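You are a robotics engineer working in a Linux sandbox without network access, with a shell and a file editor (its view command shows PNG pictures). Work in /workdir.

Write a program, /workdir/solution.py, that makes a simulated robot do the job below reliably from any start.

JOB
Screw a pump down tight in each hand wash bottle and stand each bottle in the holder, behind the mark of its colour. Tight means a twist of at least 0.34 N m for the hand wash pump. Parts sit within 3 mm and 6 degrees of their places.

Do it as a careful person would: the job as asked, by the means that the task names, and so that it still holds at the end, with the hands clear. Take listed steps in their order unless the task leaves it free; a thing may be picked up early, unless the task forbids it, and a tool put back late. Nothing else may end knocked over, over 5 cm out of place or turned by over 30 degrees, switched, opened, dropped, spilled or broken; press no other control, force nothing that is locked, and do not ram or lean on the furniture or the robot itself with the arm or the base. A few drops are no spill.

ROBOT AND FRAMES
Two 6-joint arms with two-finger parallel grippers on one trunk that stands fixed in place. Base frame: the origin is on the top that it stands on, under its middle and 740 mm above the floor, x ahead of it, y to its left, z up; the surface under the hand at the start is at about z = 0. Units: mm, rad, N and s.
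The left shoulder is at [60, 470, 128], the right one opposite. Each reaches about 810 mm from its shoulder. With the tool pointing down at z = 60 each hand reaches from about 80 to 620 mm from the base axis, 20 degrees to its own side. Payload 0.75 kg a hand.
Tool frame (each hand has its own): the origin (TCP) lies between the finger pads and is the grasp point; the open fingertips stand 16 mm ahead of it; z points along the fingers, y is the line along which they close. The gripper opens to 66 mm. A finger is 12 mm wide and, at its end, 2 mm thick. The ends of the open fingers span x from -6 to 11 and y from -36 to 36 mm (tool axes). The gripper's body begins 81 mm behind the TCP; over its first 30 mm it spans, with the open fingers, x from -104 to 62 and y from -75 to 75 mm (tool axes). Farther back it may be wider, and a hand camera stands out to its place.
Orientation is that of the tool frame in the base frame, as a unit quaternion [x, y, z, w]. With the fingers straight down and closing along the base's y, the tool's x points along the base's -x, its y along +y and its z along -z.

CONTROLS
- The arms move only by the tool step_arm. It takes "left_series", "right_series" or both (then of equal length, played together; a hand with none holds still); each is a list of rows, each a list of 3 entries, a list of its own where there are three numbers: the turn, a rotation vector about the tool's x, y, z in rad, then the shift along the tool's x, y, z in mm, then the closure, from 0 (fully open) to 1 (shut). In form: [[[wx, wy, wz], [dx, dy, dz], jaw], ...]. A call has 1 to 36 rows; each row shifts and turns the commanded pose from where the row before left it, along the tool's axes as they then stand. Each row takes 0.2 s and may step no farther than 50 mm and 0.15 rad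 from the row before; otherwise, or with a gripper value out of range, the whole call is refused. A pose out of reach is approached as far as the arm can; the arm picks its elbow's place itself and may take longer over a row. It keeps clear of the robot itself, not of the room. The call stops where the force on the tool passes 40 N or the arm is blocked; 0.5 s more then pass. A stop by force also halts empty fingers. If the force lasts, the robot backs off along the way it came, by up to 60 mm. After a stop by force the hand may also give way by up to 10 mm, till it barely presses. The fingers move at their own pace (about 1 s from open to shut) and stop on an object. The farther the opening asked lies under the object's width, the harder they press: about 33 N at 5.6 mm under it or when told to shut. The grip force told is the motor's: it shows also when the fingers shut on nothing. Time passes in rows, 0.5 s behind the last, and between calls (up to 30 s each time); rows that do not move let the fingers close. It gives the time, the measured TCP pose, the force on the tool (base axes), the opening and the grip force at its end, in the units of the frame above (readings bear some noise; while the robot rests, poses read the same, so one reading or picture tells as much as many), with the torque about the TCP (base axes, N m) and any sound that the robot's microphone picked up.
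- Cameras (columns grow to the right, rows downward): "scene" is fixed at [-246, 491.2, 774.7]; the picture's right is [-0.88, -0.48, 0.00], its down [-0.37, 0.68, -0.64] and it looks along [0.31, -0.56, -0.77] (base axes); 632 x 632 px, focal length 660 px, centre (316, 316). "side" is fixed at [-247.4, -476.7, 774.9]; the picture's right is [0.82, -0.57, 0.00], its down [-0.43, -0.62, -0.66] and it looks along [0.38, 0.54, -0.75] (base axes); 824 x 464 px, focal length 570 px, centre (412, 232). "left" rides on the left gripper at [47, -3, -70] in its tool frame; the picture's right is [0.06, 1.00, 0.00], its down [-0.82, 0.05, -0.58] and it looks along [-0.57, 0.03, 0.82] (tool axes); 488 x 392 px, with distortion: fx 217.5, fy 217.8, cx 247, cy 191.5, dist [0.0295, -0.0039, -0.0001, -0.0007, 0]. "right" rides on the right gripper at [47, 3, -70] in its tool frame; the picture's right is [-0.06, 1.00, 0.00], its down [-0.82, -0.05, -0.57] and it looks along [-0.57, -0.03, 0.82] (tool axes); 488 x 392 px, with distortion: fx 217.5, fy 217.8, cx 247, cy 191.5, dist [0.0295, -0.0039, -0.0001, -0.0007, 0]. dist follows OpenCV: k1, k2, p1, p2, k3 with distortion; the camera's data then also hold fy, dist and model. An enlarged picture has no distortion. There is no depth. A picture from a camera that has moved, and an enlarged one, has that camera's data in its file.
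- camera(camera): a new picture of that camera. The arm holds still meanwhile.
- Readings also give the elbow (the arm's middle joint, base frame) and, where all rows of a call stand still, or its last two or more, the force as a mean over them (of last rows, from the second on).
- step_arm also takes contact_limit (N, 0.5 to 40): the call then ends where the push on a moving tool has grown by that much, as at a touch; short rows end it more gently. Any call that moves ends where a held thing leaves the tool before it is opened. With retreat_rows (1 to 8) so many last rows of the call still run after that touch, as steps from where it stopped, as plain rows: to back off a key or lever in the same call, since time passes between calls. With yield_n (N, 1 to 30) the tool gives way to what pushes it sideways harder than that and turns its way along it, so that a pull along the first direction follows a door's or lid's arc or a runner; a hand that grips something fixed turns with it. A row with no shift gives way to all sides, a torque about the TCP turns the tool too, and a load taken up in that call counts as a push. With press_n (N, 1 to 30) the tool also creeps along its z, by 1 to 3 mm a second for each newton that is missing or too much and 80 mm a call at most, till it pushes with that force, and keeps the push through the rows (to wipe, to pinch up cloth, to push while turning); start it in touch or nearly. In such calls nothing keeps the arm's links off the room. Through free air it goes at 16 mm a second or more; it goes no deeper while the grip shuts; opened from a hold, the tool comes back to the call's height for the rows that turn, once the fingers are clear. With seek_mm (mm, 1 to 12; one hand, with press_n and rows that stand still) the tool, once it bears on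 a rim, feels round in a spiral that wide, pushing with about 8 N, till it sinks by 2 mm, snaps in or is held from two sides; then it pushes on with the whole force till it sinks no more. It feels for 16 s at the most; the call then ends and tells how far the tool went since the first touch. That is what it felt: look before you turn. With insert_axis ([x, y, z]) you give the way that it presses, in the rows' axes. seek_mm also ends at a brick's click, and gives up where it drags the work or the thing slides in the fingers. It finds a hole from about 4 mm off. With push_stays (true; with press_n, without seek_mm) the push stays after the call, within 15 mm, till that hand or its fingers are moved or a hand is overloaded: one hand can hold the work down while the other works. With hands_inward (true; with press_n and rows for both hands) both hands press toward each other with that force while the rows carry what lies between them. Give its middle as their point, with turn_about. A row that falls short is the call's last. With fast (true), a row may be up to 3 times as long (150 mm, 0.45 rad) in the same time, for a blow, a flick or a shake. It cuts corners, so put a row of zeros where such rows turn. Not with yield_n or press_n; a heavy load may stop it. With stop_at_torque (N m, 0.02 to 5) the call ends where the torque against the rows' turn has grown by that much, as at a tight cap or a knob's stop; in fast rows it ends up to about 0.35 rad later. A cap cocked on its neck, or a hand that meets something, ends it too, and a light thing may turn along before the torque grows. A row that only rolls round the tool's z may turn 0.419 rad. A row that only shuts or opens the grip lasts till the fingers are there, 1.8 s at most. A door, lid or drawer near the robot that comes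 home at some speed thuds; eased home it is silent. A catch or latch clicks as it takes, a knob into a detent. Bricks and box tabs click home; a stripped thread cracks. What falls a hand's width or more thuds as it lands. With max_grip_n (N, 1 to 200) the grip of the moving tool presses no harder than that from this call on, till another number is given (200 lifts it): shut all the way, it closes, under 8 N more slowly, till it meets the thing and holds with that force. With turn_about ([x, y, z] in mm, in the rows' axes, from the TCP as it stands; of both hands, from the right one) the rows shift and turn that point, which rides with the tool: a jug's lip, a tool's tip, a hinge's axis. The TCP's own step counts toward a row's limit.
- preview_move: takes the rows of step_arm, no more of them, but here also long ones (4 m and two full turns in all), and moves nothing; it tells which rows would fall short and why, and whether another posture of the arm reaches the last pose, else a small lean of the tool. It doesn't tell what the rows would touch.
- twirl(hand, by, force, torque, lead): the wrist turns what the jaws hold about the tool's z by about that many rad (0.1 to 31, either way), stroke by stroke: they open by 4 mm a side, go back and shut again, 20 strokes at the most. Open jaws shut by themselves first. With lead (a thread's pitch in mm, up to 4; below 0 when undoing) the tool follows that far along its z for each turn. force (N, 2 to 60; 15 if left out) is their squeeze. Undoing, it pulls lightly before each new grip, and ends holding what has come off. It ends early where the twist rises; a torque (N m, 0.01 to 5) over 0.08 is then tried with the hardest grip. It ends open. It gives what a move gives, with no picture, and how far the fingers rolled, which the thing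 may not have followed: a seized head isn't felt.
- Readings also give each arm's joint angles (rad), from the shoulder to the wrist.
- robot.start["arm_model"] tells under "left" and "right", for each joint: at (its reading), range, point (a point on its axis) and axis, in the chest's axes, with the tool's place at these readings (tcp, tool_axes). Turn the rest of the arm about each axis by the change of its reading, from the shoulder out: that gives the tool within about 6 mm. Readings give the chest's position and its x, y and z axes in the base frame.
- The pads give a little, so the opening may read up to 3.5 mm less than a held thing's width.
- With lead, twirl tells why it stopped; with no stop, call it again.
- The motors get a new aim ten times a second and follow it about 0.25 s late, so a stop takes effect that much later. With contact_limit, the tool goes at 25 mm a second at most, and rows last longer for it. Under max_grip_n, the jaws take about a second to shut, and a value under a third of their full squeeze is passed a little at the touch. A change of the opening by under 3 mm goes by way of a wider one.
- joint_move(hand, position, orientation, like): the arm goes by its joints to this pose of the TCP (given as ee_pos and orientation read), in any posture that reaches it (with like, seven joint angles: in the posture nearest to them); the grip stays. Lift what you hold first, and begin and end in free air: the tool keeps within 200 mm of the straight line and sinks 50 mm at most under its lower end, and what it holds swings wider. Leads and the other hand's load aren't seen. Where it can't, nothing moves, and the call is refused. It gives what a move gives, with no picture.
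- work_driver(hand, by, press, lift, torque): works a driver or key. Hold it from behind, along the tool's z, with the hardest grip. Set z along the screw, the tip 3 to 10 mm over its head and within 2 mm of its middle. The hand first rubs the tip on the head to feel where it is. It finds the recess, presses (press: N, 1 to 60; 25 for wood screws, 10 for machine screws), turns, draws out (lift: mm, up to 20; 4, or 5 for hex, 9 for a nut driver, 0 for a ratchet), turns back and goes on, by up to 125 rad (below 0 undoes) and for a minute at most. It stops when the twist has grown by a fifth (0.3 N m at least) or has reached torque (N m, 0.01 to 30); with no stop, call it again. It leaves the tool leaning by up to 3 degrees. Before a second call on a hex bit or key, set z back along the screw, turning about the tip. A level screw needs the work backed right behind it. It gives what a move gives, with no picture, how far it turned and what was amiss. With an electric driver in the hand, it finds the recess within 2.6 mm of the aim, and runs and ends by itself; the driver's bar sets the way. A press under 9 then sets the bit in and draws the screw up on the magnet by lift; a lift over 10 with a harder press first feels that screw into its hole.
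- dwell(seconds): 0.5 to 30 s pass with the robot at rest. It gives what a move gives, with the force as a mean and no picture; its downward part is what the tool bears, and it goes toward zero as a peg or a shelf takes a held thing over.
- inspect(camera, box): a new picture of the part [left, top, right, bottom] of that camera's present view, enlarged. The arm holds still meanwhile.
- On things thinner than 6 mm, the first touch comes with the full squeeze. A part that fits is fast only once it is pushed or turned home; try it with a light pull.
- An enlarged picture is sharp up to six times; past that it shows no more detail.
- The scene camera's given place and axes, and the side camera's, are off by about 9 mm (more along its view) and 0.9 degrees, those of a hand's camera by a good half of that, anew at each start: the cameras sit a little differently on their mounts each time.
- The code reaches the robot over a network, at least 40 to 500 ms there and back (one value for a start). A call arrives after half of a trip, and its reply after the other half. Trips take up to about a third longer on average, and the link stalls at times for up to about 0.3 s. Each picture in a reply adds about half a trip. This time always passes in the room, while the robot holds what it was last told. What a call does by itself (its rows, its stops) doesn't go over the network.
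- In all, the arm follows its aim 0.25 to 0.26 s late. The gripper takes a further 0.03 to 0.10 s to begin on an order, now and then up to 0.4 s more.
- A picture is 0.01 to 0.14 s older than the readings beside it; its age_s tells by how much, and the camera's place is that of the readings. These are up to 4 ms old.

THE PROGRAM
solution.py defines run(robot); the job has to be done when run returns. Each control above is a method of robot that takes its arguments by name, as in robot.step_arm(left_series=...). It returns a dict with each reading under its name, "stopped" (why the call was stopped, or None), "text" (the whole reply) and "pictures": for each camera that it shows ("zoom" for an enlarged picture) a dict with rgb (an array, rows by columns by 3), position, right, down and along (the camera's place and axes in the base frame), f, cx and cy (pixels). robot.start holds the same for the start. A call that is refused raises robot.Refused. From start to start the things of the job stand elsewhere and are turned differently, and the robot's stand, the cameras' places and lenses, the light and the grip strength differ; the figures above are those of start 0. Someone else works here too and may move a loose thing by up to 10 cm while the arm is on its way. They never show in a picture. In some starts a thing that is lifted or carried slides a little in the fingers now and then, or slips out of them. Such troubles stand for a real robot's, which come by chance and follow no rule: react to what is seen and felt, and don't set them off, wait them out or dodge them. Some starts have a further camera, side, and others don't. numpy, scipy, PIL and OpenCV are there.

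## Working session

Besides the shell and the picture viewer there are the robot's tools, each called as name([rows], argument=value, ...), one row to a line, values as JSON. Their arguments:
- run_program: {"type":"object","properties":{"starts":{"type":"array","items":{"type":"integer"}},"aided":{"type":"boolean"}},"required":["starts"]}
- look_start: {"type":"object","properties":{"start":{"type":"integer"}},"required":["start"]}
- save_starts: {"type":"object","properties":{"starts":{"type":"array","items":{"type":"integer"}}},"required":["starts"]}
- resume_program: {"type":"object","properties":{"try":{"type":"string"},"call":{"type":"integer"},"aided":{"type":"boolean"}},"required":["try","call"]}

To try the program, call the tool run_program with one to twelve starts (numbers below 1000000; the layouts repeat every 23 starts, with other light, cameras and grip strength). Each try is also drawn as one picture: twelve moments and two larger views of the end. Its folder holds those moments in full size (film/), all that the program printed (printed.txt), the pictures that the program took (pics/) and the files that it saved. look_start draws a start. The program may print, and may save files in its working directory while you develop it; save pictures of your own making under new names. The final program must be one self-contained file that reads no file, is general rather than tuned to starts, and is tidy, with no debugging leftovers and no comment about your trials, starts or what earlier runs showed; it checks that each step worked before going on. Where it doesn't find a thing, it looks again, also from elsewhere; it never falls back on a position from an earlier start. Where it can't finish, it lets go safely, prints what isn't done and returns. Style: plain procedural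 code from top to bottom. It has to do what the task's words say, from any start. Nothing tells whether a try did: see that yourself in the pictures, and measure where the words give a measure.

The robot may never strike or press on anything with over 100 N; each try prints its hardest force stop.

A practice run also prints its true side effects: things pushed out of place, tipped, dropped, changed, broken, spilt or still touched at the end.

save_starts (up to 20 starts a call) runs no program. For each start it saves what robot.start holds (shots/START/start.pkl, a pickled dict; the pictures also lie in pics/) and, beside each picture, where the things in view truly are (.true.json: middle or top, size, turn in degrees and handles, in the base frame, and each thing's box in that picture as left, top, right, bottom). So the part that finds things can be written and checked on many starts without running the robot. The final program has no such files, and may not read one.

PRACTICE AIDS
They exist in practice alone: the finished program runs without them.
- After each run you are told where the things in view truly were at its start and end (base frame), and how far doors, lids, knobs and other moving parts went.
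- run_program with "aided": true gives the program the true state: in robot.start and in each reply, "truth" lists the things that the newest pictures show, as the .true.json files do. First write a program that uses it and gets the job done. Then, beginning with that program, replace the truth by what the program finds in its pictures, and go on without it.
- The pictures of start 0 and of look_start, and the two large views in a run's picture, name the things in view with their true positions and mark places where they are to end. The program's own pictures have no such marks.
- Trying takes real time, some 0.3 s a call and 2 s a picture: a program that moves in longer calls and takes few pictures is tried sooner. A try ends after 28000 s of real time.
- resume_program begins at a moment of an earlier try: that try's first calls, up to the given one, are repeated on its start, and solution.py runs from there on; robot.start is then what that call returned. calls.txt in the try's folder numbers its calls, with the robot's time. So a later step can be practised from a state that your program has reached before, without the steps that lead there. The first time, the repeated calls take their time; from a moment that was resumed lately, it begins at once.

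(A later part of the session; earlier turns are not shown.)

```bash
cd /workdir; cp solution.py final_3.py; md5sum solution.py final_3.py; cat off.py; ls runs | grep 048; for s in 92019 115003; do echo == $s; cat runs/048_start$s/printed.txt; done
```

```text
1b7caaa12c3c921b7211622a669d5089  solution.py
1b7caaa12c3c921b7211622a669d5089  final_3.py
import numpy as np
D={
69004:((145,80,-80),(143,128),(159,32)),69006:((163,-66,-101),(176,-21),(159,-112)),69011:((205,-86,105),(212,-135),(188,-42)),
69018:((157,11,-89),(162,58),(164,-37)),69009:((148,-38,-65),(134,5),(174,-76)),69017:((213,28,-81),(212,76),(224,-17)),
69019:((194,17,-97),(207,64),(194,-31)),69003:((206,40,-84),(205,87),(216,-5)),69012:((224,82,-107),(244,127),(215,37)),
46020:((217,68,-68),(203,113),(239,25)),46021:((210,17,-83),(208,66),(224,-30)),46022:((186,62,-103),(202,109),(181,15)),
69000:((193,-36,-76),(185,10),(208,-82)),69001:((229,90,94),(227,44),(218,138)),69002:((183,46,-85),(185,95),(192,0)),
69005:((180,-56,141),(213,-91),(138,-31)),69007:((220,145,-88),(223,194),(226,98)),69008:((184,-58,-87),(187,-13),(190,-104)),
69010:((185,23,-82),(182,71),(196,-21)),69013:((201,65,-79),(200,112),(218,21)),69014:((227,40,-92),(235,88),(231,-5)),
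69015:((193,66,-97),(204,113),(194,17)),69016:((238,42,-96),(248,88),(239,-4)),69020:((217,68,-68),(205,114),(243,27))}
A=[]
for s,((x,y,a),*bs) in D.items():
    a=np.radians(a); R=np.array([[np.cos(a),-np.sin(a)],[np.sin(a),np.cos(a)]])
    o=[]
    for b in bs:
        l=R.T@(np.array(b)-[x,y]); d=l-[np.sign(l[0])*47.5,5.85]; o.append('%5.1f %5.1f |%.1f|'%(*d,np.hypot(*d))); A.append([np.sign(l[0]),*d])
    print(s,'   '.join(o))
A=np.array(A)
for k in(-1,1): print(k,A[A[:,0]==k,1:].mean(0).round(2),A[A[:,0]==k,1:].std(0).round(2))
048_start115000
048_start115001
048_start115002
048_start115003
048_start115004
048_start115005
048_start92017
048_start92018
048_start92019
048_start92020
048_start92021
048_start92022
== 92019
Trouble: the right arm was stopped on its way: stopped in row 1 (right hand): the held thing left the tool; the commanded pose is now the measured one
Trouble: the left arm was stopped on its way: stopped in row 10 (left hand): the held thing left the tool; the commanded pose is now the measured one
Both pumps are tight and both bottles stand in the holder.
== 115003
Trouble: the left arm was stopped while it held the purple bottle
Both pumps are tight and both bottles stand in the holder.
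```

View /workdir/runs/048_start92019/film.png

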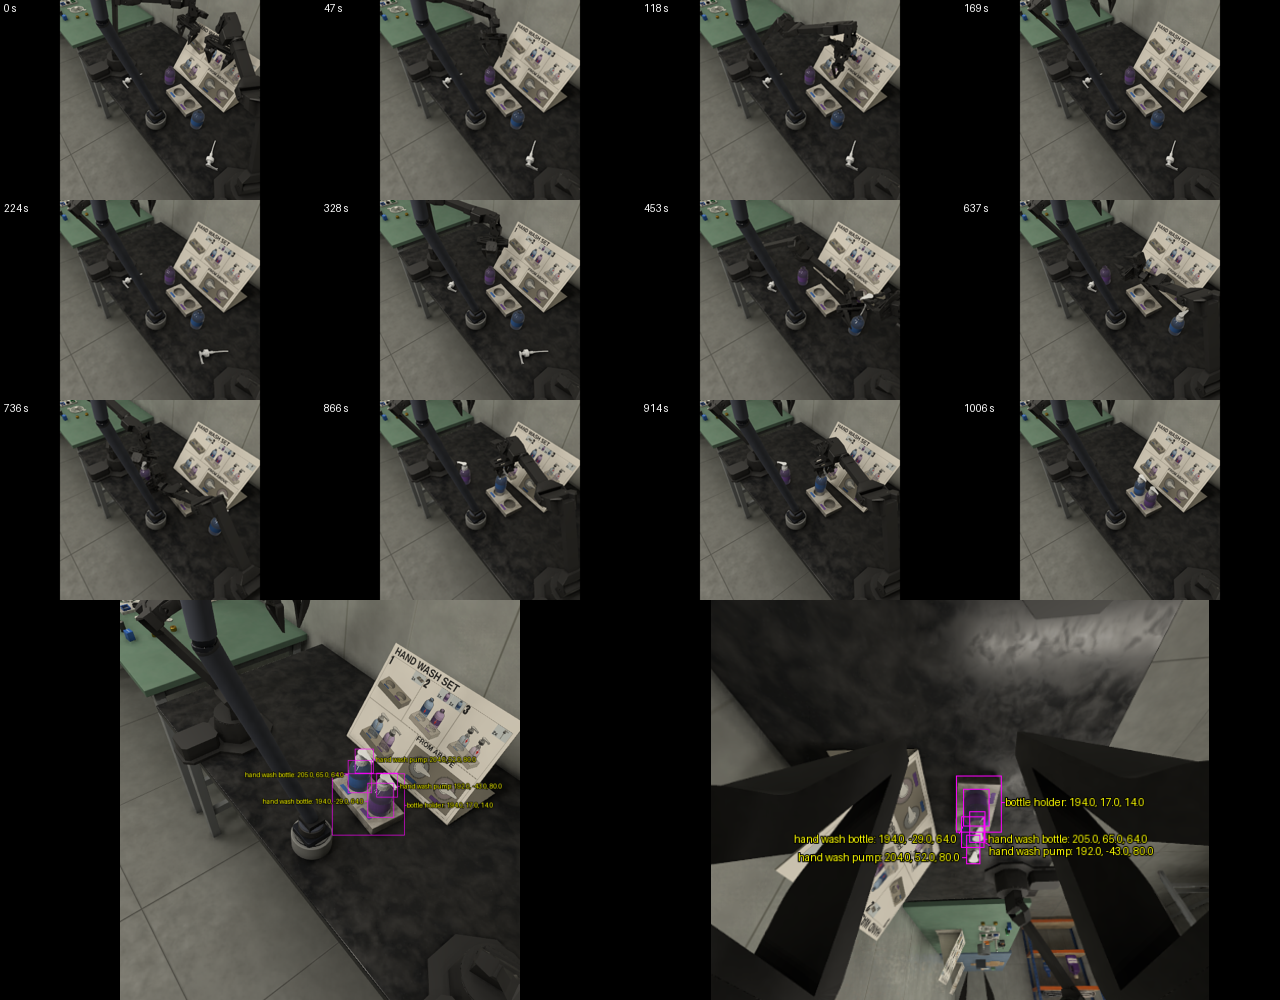

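```bash
cd /workdir; cat > off48.py <<'E'
import numpy as np
D={
92017:((213,28,-81),(210,77),(227,-19)),92018:((157,11,-89),(161,59),(165,-36)),92019:((194,17,-97),(205,65),(194,-29)),
92020:((217,68,-68),(205,113),(243,27)),92021:((210,17,-83),(211,67),(221,-28)),92022:((186,62,-103),(202,108),(181,16)),
115000:((193,-36,-76),(185,12),(208,-82)),115001:((229,90,94),(224,41),(219,136)),115002:((183,46,-85),(185,94),(192,1)),
115003:((206,40,-84),(205,87),(215,-5)),115004:((145,80,-80),(144,126),(160,33)),115005:((180,-56,141),(212,-93),(141,-32))}
m=0
for s,((x,y,a),*bs) in D.items():
    a=np.radians(a); R=np.array([[np.cos(a),-np.sin(a)],[np.sin(a),np.cos(a)]])
    o=[]
    for b in bs:
        l=R.T@(np.array(b)-[x,y]); d=l-[np.sign(l[0])*47.5,5.85]; o.append('%5.1f %5.1f |%.1f|'%(*d,np.hypot(*d))); m=max(m,np.hypot(*d))
    print(s,'   '.join(o))
print(m)
E
python3 off48.py; ls runs/048_start92019 runs/048_start92019/film; ls runs/048_start92019/pics | tail -12; grep -n "left the tool\|stopped" runs/048_start92019/calls.txt runs/048_start115003/calls.txt | head; head -3 runs/048_start92019/calls.txt | cut -c1-300
```

```text
92017  -1.4  -1.1 |1.8|     1.1   0.6 |1.3|
92018  -0.4  -1.0 |1.1|    -0.4   1.3 |1.4|
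92019  -1.5  -0.8 |1.7|    -1.8  -0.2 |1.9|
92020   1.3  -0.1 |1.3|     0.3   2.9 |2.9|
92021  -2.0   1.2 |2.4|    -1.5  -0.4 |1.6|
92022  -0.9  -0.6 |1.1|    -1.6  -0.4 |1.6|
115000  -1.0  -2.0 |2.2|     0.8  -2.4 |2.5|
115001  -1.0   2.6 |2.8|    -0.9   0.9 |1.3|
115002  -0.1   0.3 |0.4|    -1.9  -0.8 |2.1|
115003   0.7  -1.9 |2.0|    -1.8  -1.6 |2.4|
115004   2.0   1.2 |2.3|     1.4   0.8 |1.6|
115005  -0.7   2.8 |2.8|    -2.1   0.0 |2.1|
2.9090470995596918
runs/048_start92019:
calls.txt
film
film.png
pics
printed.txt
solution.py

runs/048_start92019/film:
00_0s.png
01_47s.png
02_118s.png
03_169s.png
04_224s.png
05_328s.png
06_453s.png
07_637s.png
08_736s.png
09_866s.png
10_914s.png
11_1006s.png
624_zoom.json
624_zoom.png
630_zoom.json
630_zoom.png
633_left.json
633_left.png
634_right.json
634_right.png
635_left.json
635_left.png
636_right.json
636_right.png
1 2.2 s step_arm
2 4.9 s step_arm
3 9.3 s step_arm
```

```bash
cd /workdir; cat > ends48.py <<'E'
import glob,json,re,os,numpy as np
from PIL import Image, ImageDraw
H={92017:(213,28),92018:(157,11),92019:(194,17),92020:(217,68),92021:(210,17),92022:(186,62),115000:(193,-36),115001:(229,90),115002:(183,46),115003:(206,40),115004:(145,80),115005:(180,-56)}
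sheet=Image.new('RGB',(1600,1200))
for i,(s,(x,y)) in enumerate(H.items()):
    d=f'runs/048_start{s}'
    z=sorted(glob.glob(d+'/pics/*_zoom.png'),key=lambda p:int(os.path.basename(p).split('_')[0]))
    im=Image.open(z[-1]).convert('RGB'); im.thumbnail((400,400))
    print(s,[os.path.basename(p) for p in z[-3:]],im.size)
    a=np.asarray(im).astype(float); a=np.clip(a*230/np.percentile(a,99),0,255)
    im=Image.fromarray(a.astype('uint8')); ImageDraw.Draw(im).text((4,4),str(s),fill='yellow')
    sheet.paste(im,(i%4*400,i//4*400))
sheet.save('v/ends48.png')
E
python3 ends48.py
```

```text
92017 ['468_zoom.png', '475_zoom.png', '481_zoom.png'] (400, 321)
92018 ['497_zoom.png', '504_zoom.png', '510_zoom.png'] (400, 321)
92019 ['617_zoom.png', '624_zoom.png', '630_zoom.png'] (400, 321)
92020 ['523_zoom.png', '530_zoom.png', '536_zoom.png'] (400, 321)
92021 ['550_zoom.png', '557_zoom.png', '563_zoom.png'] (400, 321)
92022 ['477_zoom.png', '481_zoom.png', '487_zoom.png'] (400, 321)
115000 ['514_zoom.png', '521_zoom.png', '527_zoom.png'] (400, 321)
115001 ['463_zoom.png', '469_zoom.png', '476_zoom.png'] (400, 321)
115002 ['520_zoom.png', '527_zoom.png', '533_zoom.png'] (400, 321)
115003 ['616_zoom.png', '624_zoom.png', '630_zoom.png'] (400, 321)
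115004 ['451_zoom.png', '458_zoom.png', '464_zoom.png'] (400, 321)
115005 ['481_zoom.png', '488_zoom.png', '494_zoom.png'] (400, 321)
```

View /workdir/v/ends48.png

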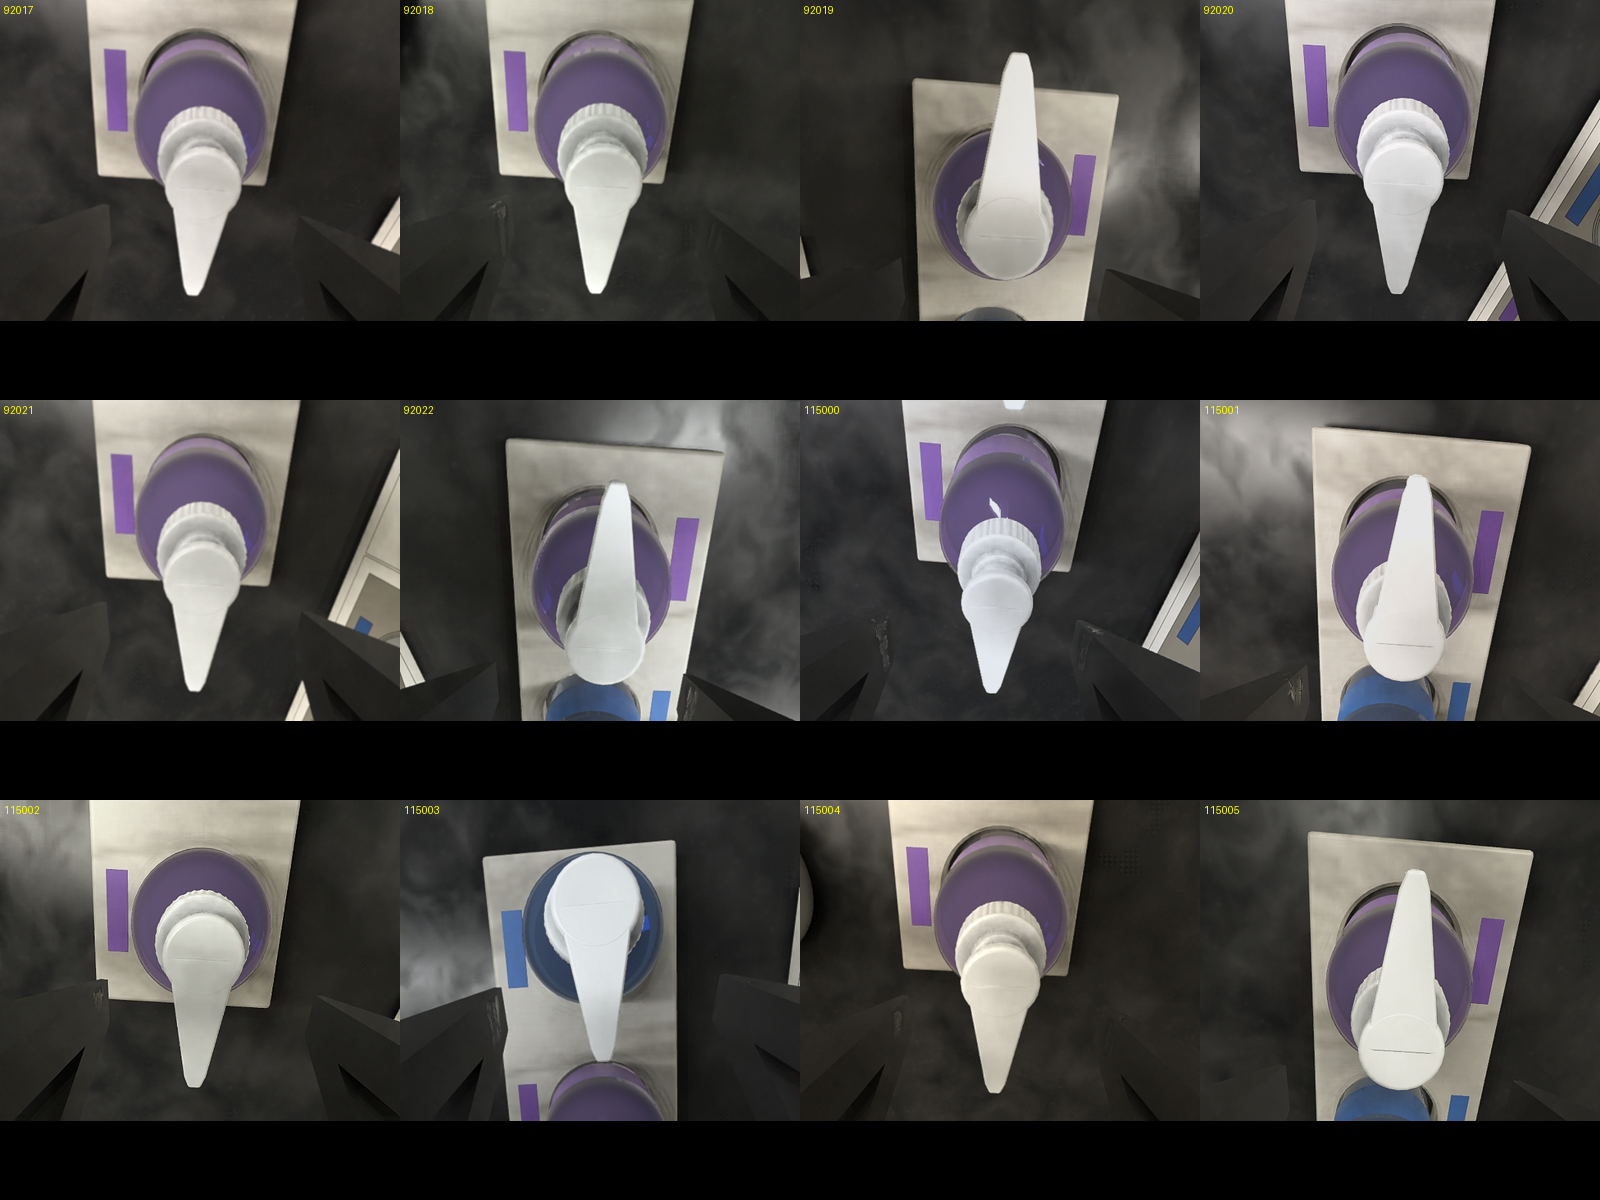

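```bash
cd /workdir; grep -n "was stopped while" -B22 -A14 solution.py | head -120; grep -nE "open\(|pickle|truth|imwrite|\.save\(|start [0-9]|trial|earlier run|TODO|debug" solution.py; cmp solution.py runs/048_start115003/solution.py && echo same; ls runs/048_start115003/film
```

```text
1542-
1543-def in_hand(hand, name):
1544-    """Checks that a thing is still held, and measures how it lies. Returns the grip in its frame.
1545-
1546-    A pump that is held by its thin tube shows too little of itself to be measured.
1547-    """
1548-    if not holding(hand):
1549-        raise Trouble(f"the {name} has slipped out of the hand")
1550-    if S[hand]["held width"] < COLLAR / 3:
1551-        return inv(S[hand]["load"][name])
1552-    T = where(name)
1553-    view = picture(hand, corners(name, T, 12))
1554-    found = held_fit(view, name, T, tool(hand))
1555-    if found[1] < 0.55:
1556-        raise Trouble(f"the {name} does not lie in the hand as it should")
1557-    S[hand]["load"][name] = inv(tool(hand)) @ found[0]
1558-    return inv(S[hand]["load"][name])
1559-
1560-
1561-def bring(hand, name, T, speed=5, within=None):
1562-    """Takes a held thing along a straight line to a pose."""
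1563-    if slide(hand, T @ inv(S[hand]["load"][name]), speed, within):
1564:        raise Trouble(f"the {hand} arm was stopped while it held the {name}")
1565-
1566-
1567-def release(hand, distance=70):
1568-    """Opens a hand and draws it back along its fingers, as far as the arm reaches."""
1569-    for name in S[hand]["load"]:
1570-        S["things"][name] = at_rest(name, where(name))
1571-    opening = OPEN if S[hand]["steadies"] else max(AJAR, width(hand))
1572-    S[hand].update(load={}, laden=False, steadies=None)
1573-    set_jaws(hand, opening)
1574-    Q = line(hand, tool(hand), backed(tool(hand), distance))
1575-    Q = Q[np.logical_and.accumulate(slack(hand, Q) > least_slack(hand))]
1576-    if len(Q) > 1:
1577-        follow(hand, paced(hand, Q, 10))
1578-
same
00_0s.png
01_36s.png
02_104s.png
03_166s.png
04_203s.png
05_310s.png
06_430s.png
07_620s.png
08_701s.png
09_819s.png
10_961s.png
11_1099s.png
```

View /workdir/runs/048_start115003/film.png

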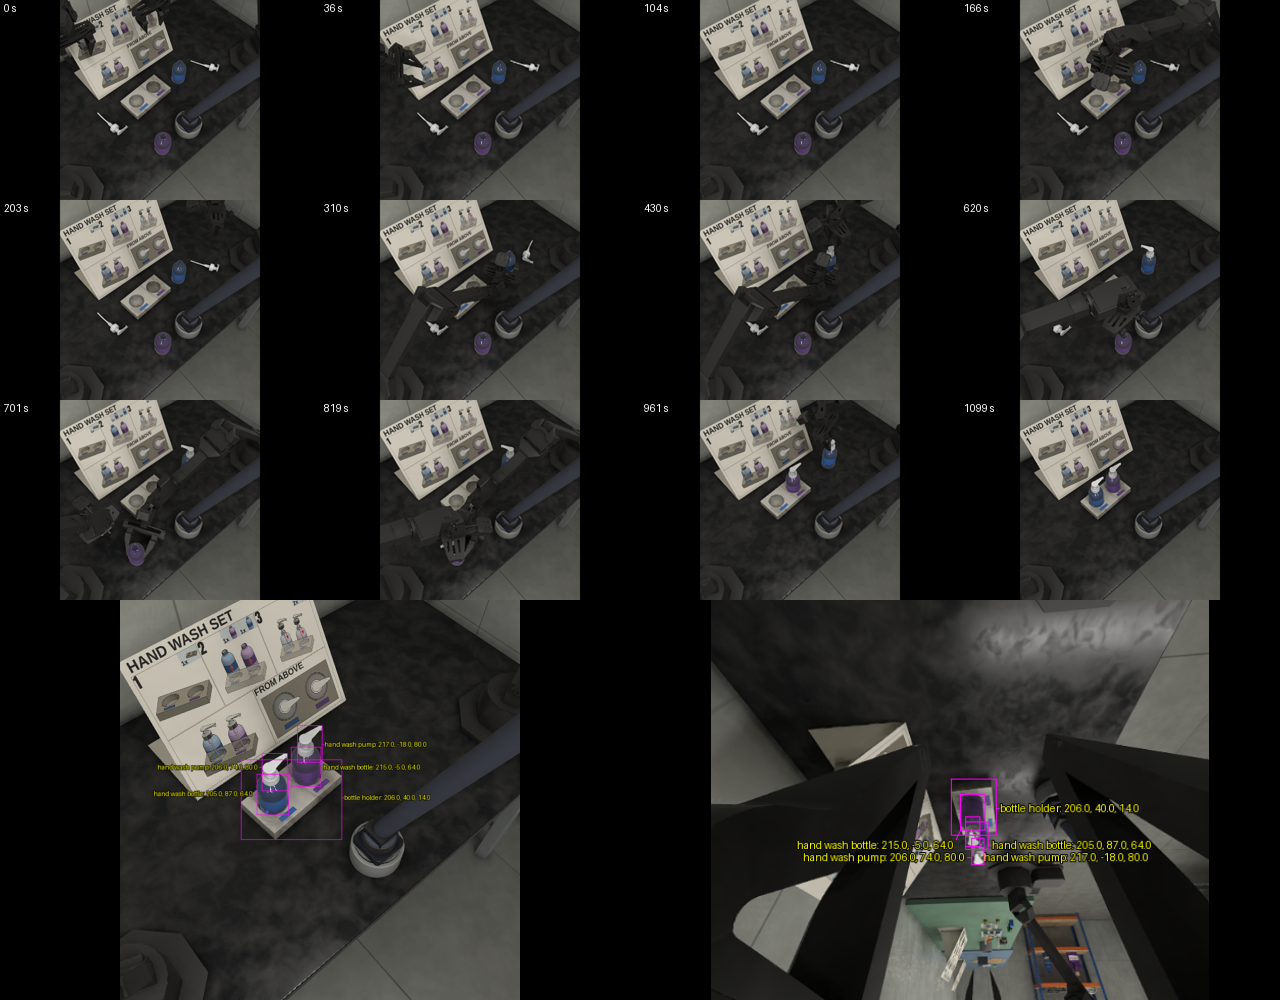

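```bash
cd /workdir; cat mont.py; awk '$2>540 && $2<700' runs/048_start115003/calls.txt | awk '{printf "%s:%s:%s ", $1,$2,$4} END{print ""}'; ls runs/048_start115003/pics | grep png | tr '\n' ' '; grep -n "def slide" -A28 solution.py
```

```text
import cv2,numpy as np,glob,os,sys
run,a,b=sys.argv[1],int(sys.argv[2]),int(sys.argv[3])
fs=[f for f in sorted(glob.glob(f'runs/{run}/pics/*.png')) if a<=int(os.path.basename(f).split('_')[0])<=b]
ims=[]
for f in fs:
    im=cv2.imread(f); s=min(400/im.shape[1],340/im.shape[0]); im=cv2.resize(im,None,fx=s,fy=s,interpolation=cv2.INTER_AREA)
    o=np.zeros((340,400,3),np.uint8); o[:im.shape[0],:im.shape[1]]=im[:340,:400]; cv2.putText(o,os.path.basename(f),(3,14),0,.5,(0,255,255)); ims.append(o)
while len(ims)%4: ims.append(ims[0]*0)
cv2.imwrite('v/m.png',np.vstack([np.hstack(ims[i:i+4]) for i in range(0,len(ims),4)]))
265:542.7:step_arm 266:543.0:inspect 267:546.2:step_arm 268:548.1:step_arm 269:549.4:step_arm 270:550.3:step_arm 271:553.3:step_arm 272:553.5:inspect 273:559.3:step_arm 274:565.9:step_arm 275:566.2:camera 276:566.7:camera 277:567.8:camera 278:568.3:camera 279:568.7:inspect 280:571.0:step_arm 281:571.2:inspect 282:574.0:step_arm 283:575.1:step_arm 284:576.5:step_arm 285:577.5:step_arm 286:579.9:step_arm 287:581.5:step_arm 288:582.4:step_arm 289:585.0:step_arm 290:591.0:step_arm 291:592.2:step_arm 292:592.4:camera 293:592.9:camera 294:596.6:step_arm 295:596.8:camera 296:597.3:inspect 297:600.9:step_arm 298:601.2:camera 299:601.7:camera 300:605.1:step_arm 301:606.3:step_arm 302:606.6:camera 303:609.9:step_arm 304:611.1:step_arm 305:619.0:step_arm 306:619.3:camera 307:619.7:camera 308:620.2:camera 309:620.6:inspect 310:622.9:step_arm 311:623.2:inspect 312:625.9:step_arm 313:627.0:step_arm 314:628.4:step_arm 315:629.4:step_arm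 316:631.7:step_arm 317:631.9:inspect 318:635.5:step_arm 319:635.7:inspect 320:638.3:step_arm 321:639.5:step_arm 322:641.5:step_arm 323:642.7:step_arm 324:643.6:step_arm 325:646.6:step_arm 326:646.9:inspect 327:654.1:step_arm 328:655.3:step_arm 329:656.2:step_arm 330:661.3:step_arm 331:662.5:step_arm 332:662.7:camera 333:663.4:camera 334:666.0:step_arm 335:666.3:inspect 336:668.9:step_arm 337:669.1:inspect 338:672.1:step_arm 339:673.4:step_arm 340:674.6:step_arm 341:675.8:step_arm 342:676.9:step_arm 343:678.8:step_arm 344:679.8:step_arm 345:681.4:step_arm 346:685.9:step_arm 347:686.2:camera 348:686.6:camera 349:690.2:step_arm 350:690.5:inspect 351:693.0:step_arm 352:694.1:step_arm 353:695.4:step_arm 354:696.5:step_arm 355:697.7:step_arm 356:698.0:inspect 
000_left.png 000_right.png 000_scene.png 000_side.png 007_scene.png 011_left.png 014_left.png 017_left.png 019_left.png 026_left.png 030_right.png 033_right.png 036_right.png 039_right.png 043_right.png 047_left.png 050_left.png 052_left.png 056_left.png 058_left.png 062_right.png 065_right.png 067_right.png 071_right.png 076_right.png 079_left.png 080_right.png 081_scene.png 082_left.png 083_right.png 085_left.png 088_scene.png 089_side.png 094_left.png 095_right.png 096_scene.png 098_zoom.png 100_zoom.png 109_zoom.png 112_zoom.png 118_zoom.png 122_left.png 123_scene.png 124_zoom.png 126_zoom.png 136_zoom.png 138_zoom.png 145_zoom.png 148_right.png 149_scene.png 152_zoom.png 156_zoom.png 167_right.png 168_scene.png 170_zoom.png 172_zoom.png 181_zoom.png 183_zoom.png 184_zoom.png 187_zoom.png 189_zoom.png 196_zoom.png 204_zoom.png 233_zoom.png 258_zoom.png 274_zoom.png 286_left.png 287_right.png 289_zoom.png 291_zoom.png 301_zoom.png 303_zoom.png 309_zoom.png 313_left.png 314_right.png 315_scene.png 316_side.png 317_zoom.png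 319_zoom.png 330_left.png 331_right.png 333_left.png 334_zoom.png 337_left.png 338_right.png 341_left.png 345_left.png 346_right.png 347_scene.png 348_zoom.png 350_zoom.png 356_zoom.png 358_zoom.png 365_zoom.png 372_left.png 373_scene.png 375_zoom.png 377_zoom.png 387_left.png 388_side.png 390_zoom.png 396_zoom.png 406_zoom.png 409_zoom.png 410_zoom.png 414_zoom.png 417_zoom.png 424_zoom.png 431_zoom.png 457_zoom.png 478_zoom.png 494_zoom.png 502_left.png 503_right.png 504_scene.png 505_zoom.png 507_zoom.png 512_zoom.png 515_zoom.png 516_left.png 517_right.png 518_scene.png 519_zoom.png 526_zoom.png 532_zoom.png 537_left.png 538_zoom.png 540_zoom.png 550_zoom.png 554_zoom.png 555_right.png 556_left.png 557_side.png 558_zoom.png 565_zoom.png 567_right.png 568_left.png 569_side.png 570_zoom.png 574_zoom.png 576_right.png 577_left.png 578_side.png 579_zoom.png 587_zoom.png 589_right.png 590_left.png 591_side.png 592_zoom.png 599_zoom.png 601_right.png 602_left.png 603_side.png 604_zoom.png 611_zoom.png 613_right.png 614_left.png 615_side.png 616_zoom.png 624_zoom.png 630_zoom.png 636_left.png 637_right.png 638_left.png 639_right.png 641_left.png 276:def slide(hand, T, speed=10, within=None, **options):
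277-    """Moves the tool along a straight line. Returns why it stopped, or None."""
278-    Q = line(hand, tool(hand), T)
279-    if slack(hand, Q).min() < least_slack(hand):
280-        raise Trouble(f"a pose is out of the {hand} arm's reach")
281-    stopped = follow(hand, paced(hand, Q, speed), **options)
282-    if within and not stopped:
283-        settle(hand, Q[-1], within)
284-    return stopped
285-
286-
287-def set_jaws(hand, opening, **options):
288-    """Opens or shuts the fingers, and returns the opening that they come to."""
289-    S[hand]["jaw"] = max(1 - opening / OPEN, 0.0)
290-    still = [[0, 0, 0], [0, 0, 0], S[hand]["jaw"]]
291-    step(hand, [still], **options)
292-    for _ in range(4):
293-        before = width(hand)
294-        step(hand, [still])
295-        if abs(width(hand) - before) < 0.4:
296-            break
297-    return width(hand)
298-
299-
300-# ---------------------------------------------------------------- keeping clear
301-
302-# Balls (x, y, z, radius) that cover the gripper's body, a bottle and a pump in their own frames.
303-# A bottle's frame is at its foot. A pump's is amid its collar, z to the head and x along the nozzle.
304-BALLS = {
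```

```bash
cd /workdir; python3 mont.py 048_start115003 309 358
```

```text
(no output)
```

View /workdir/v/m.png

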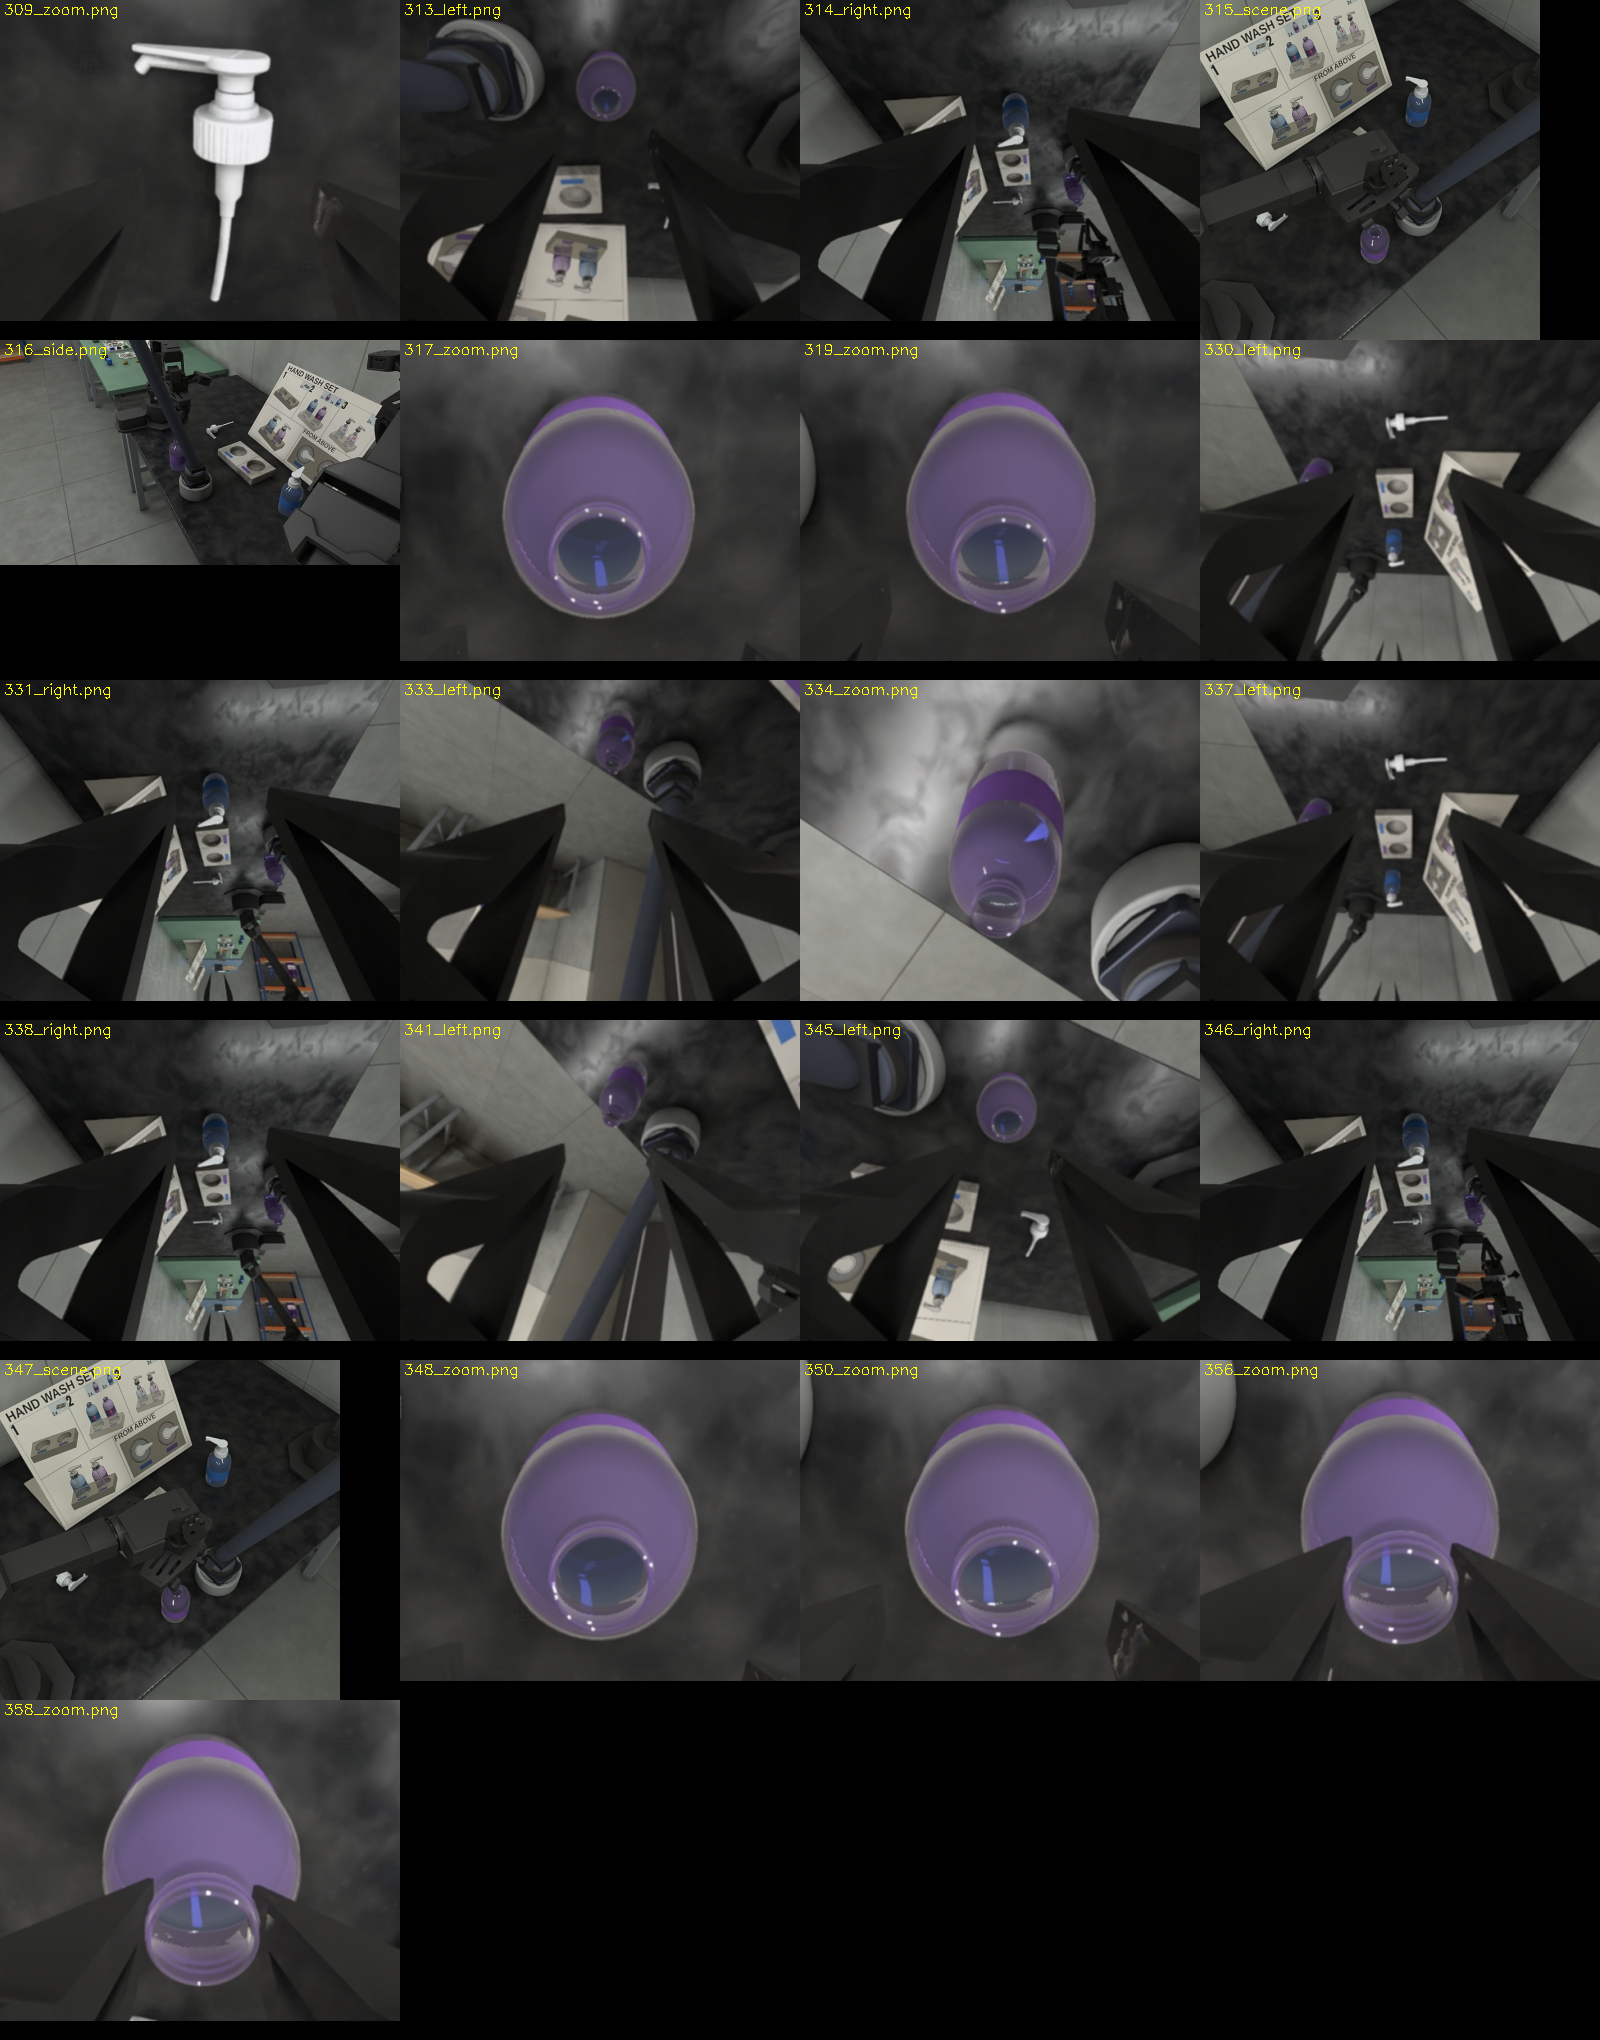

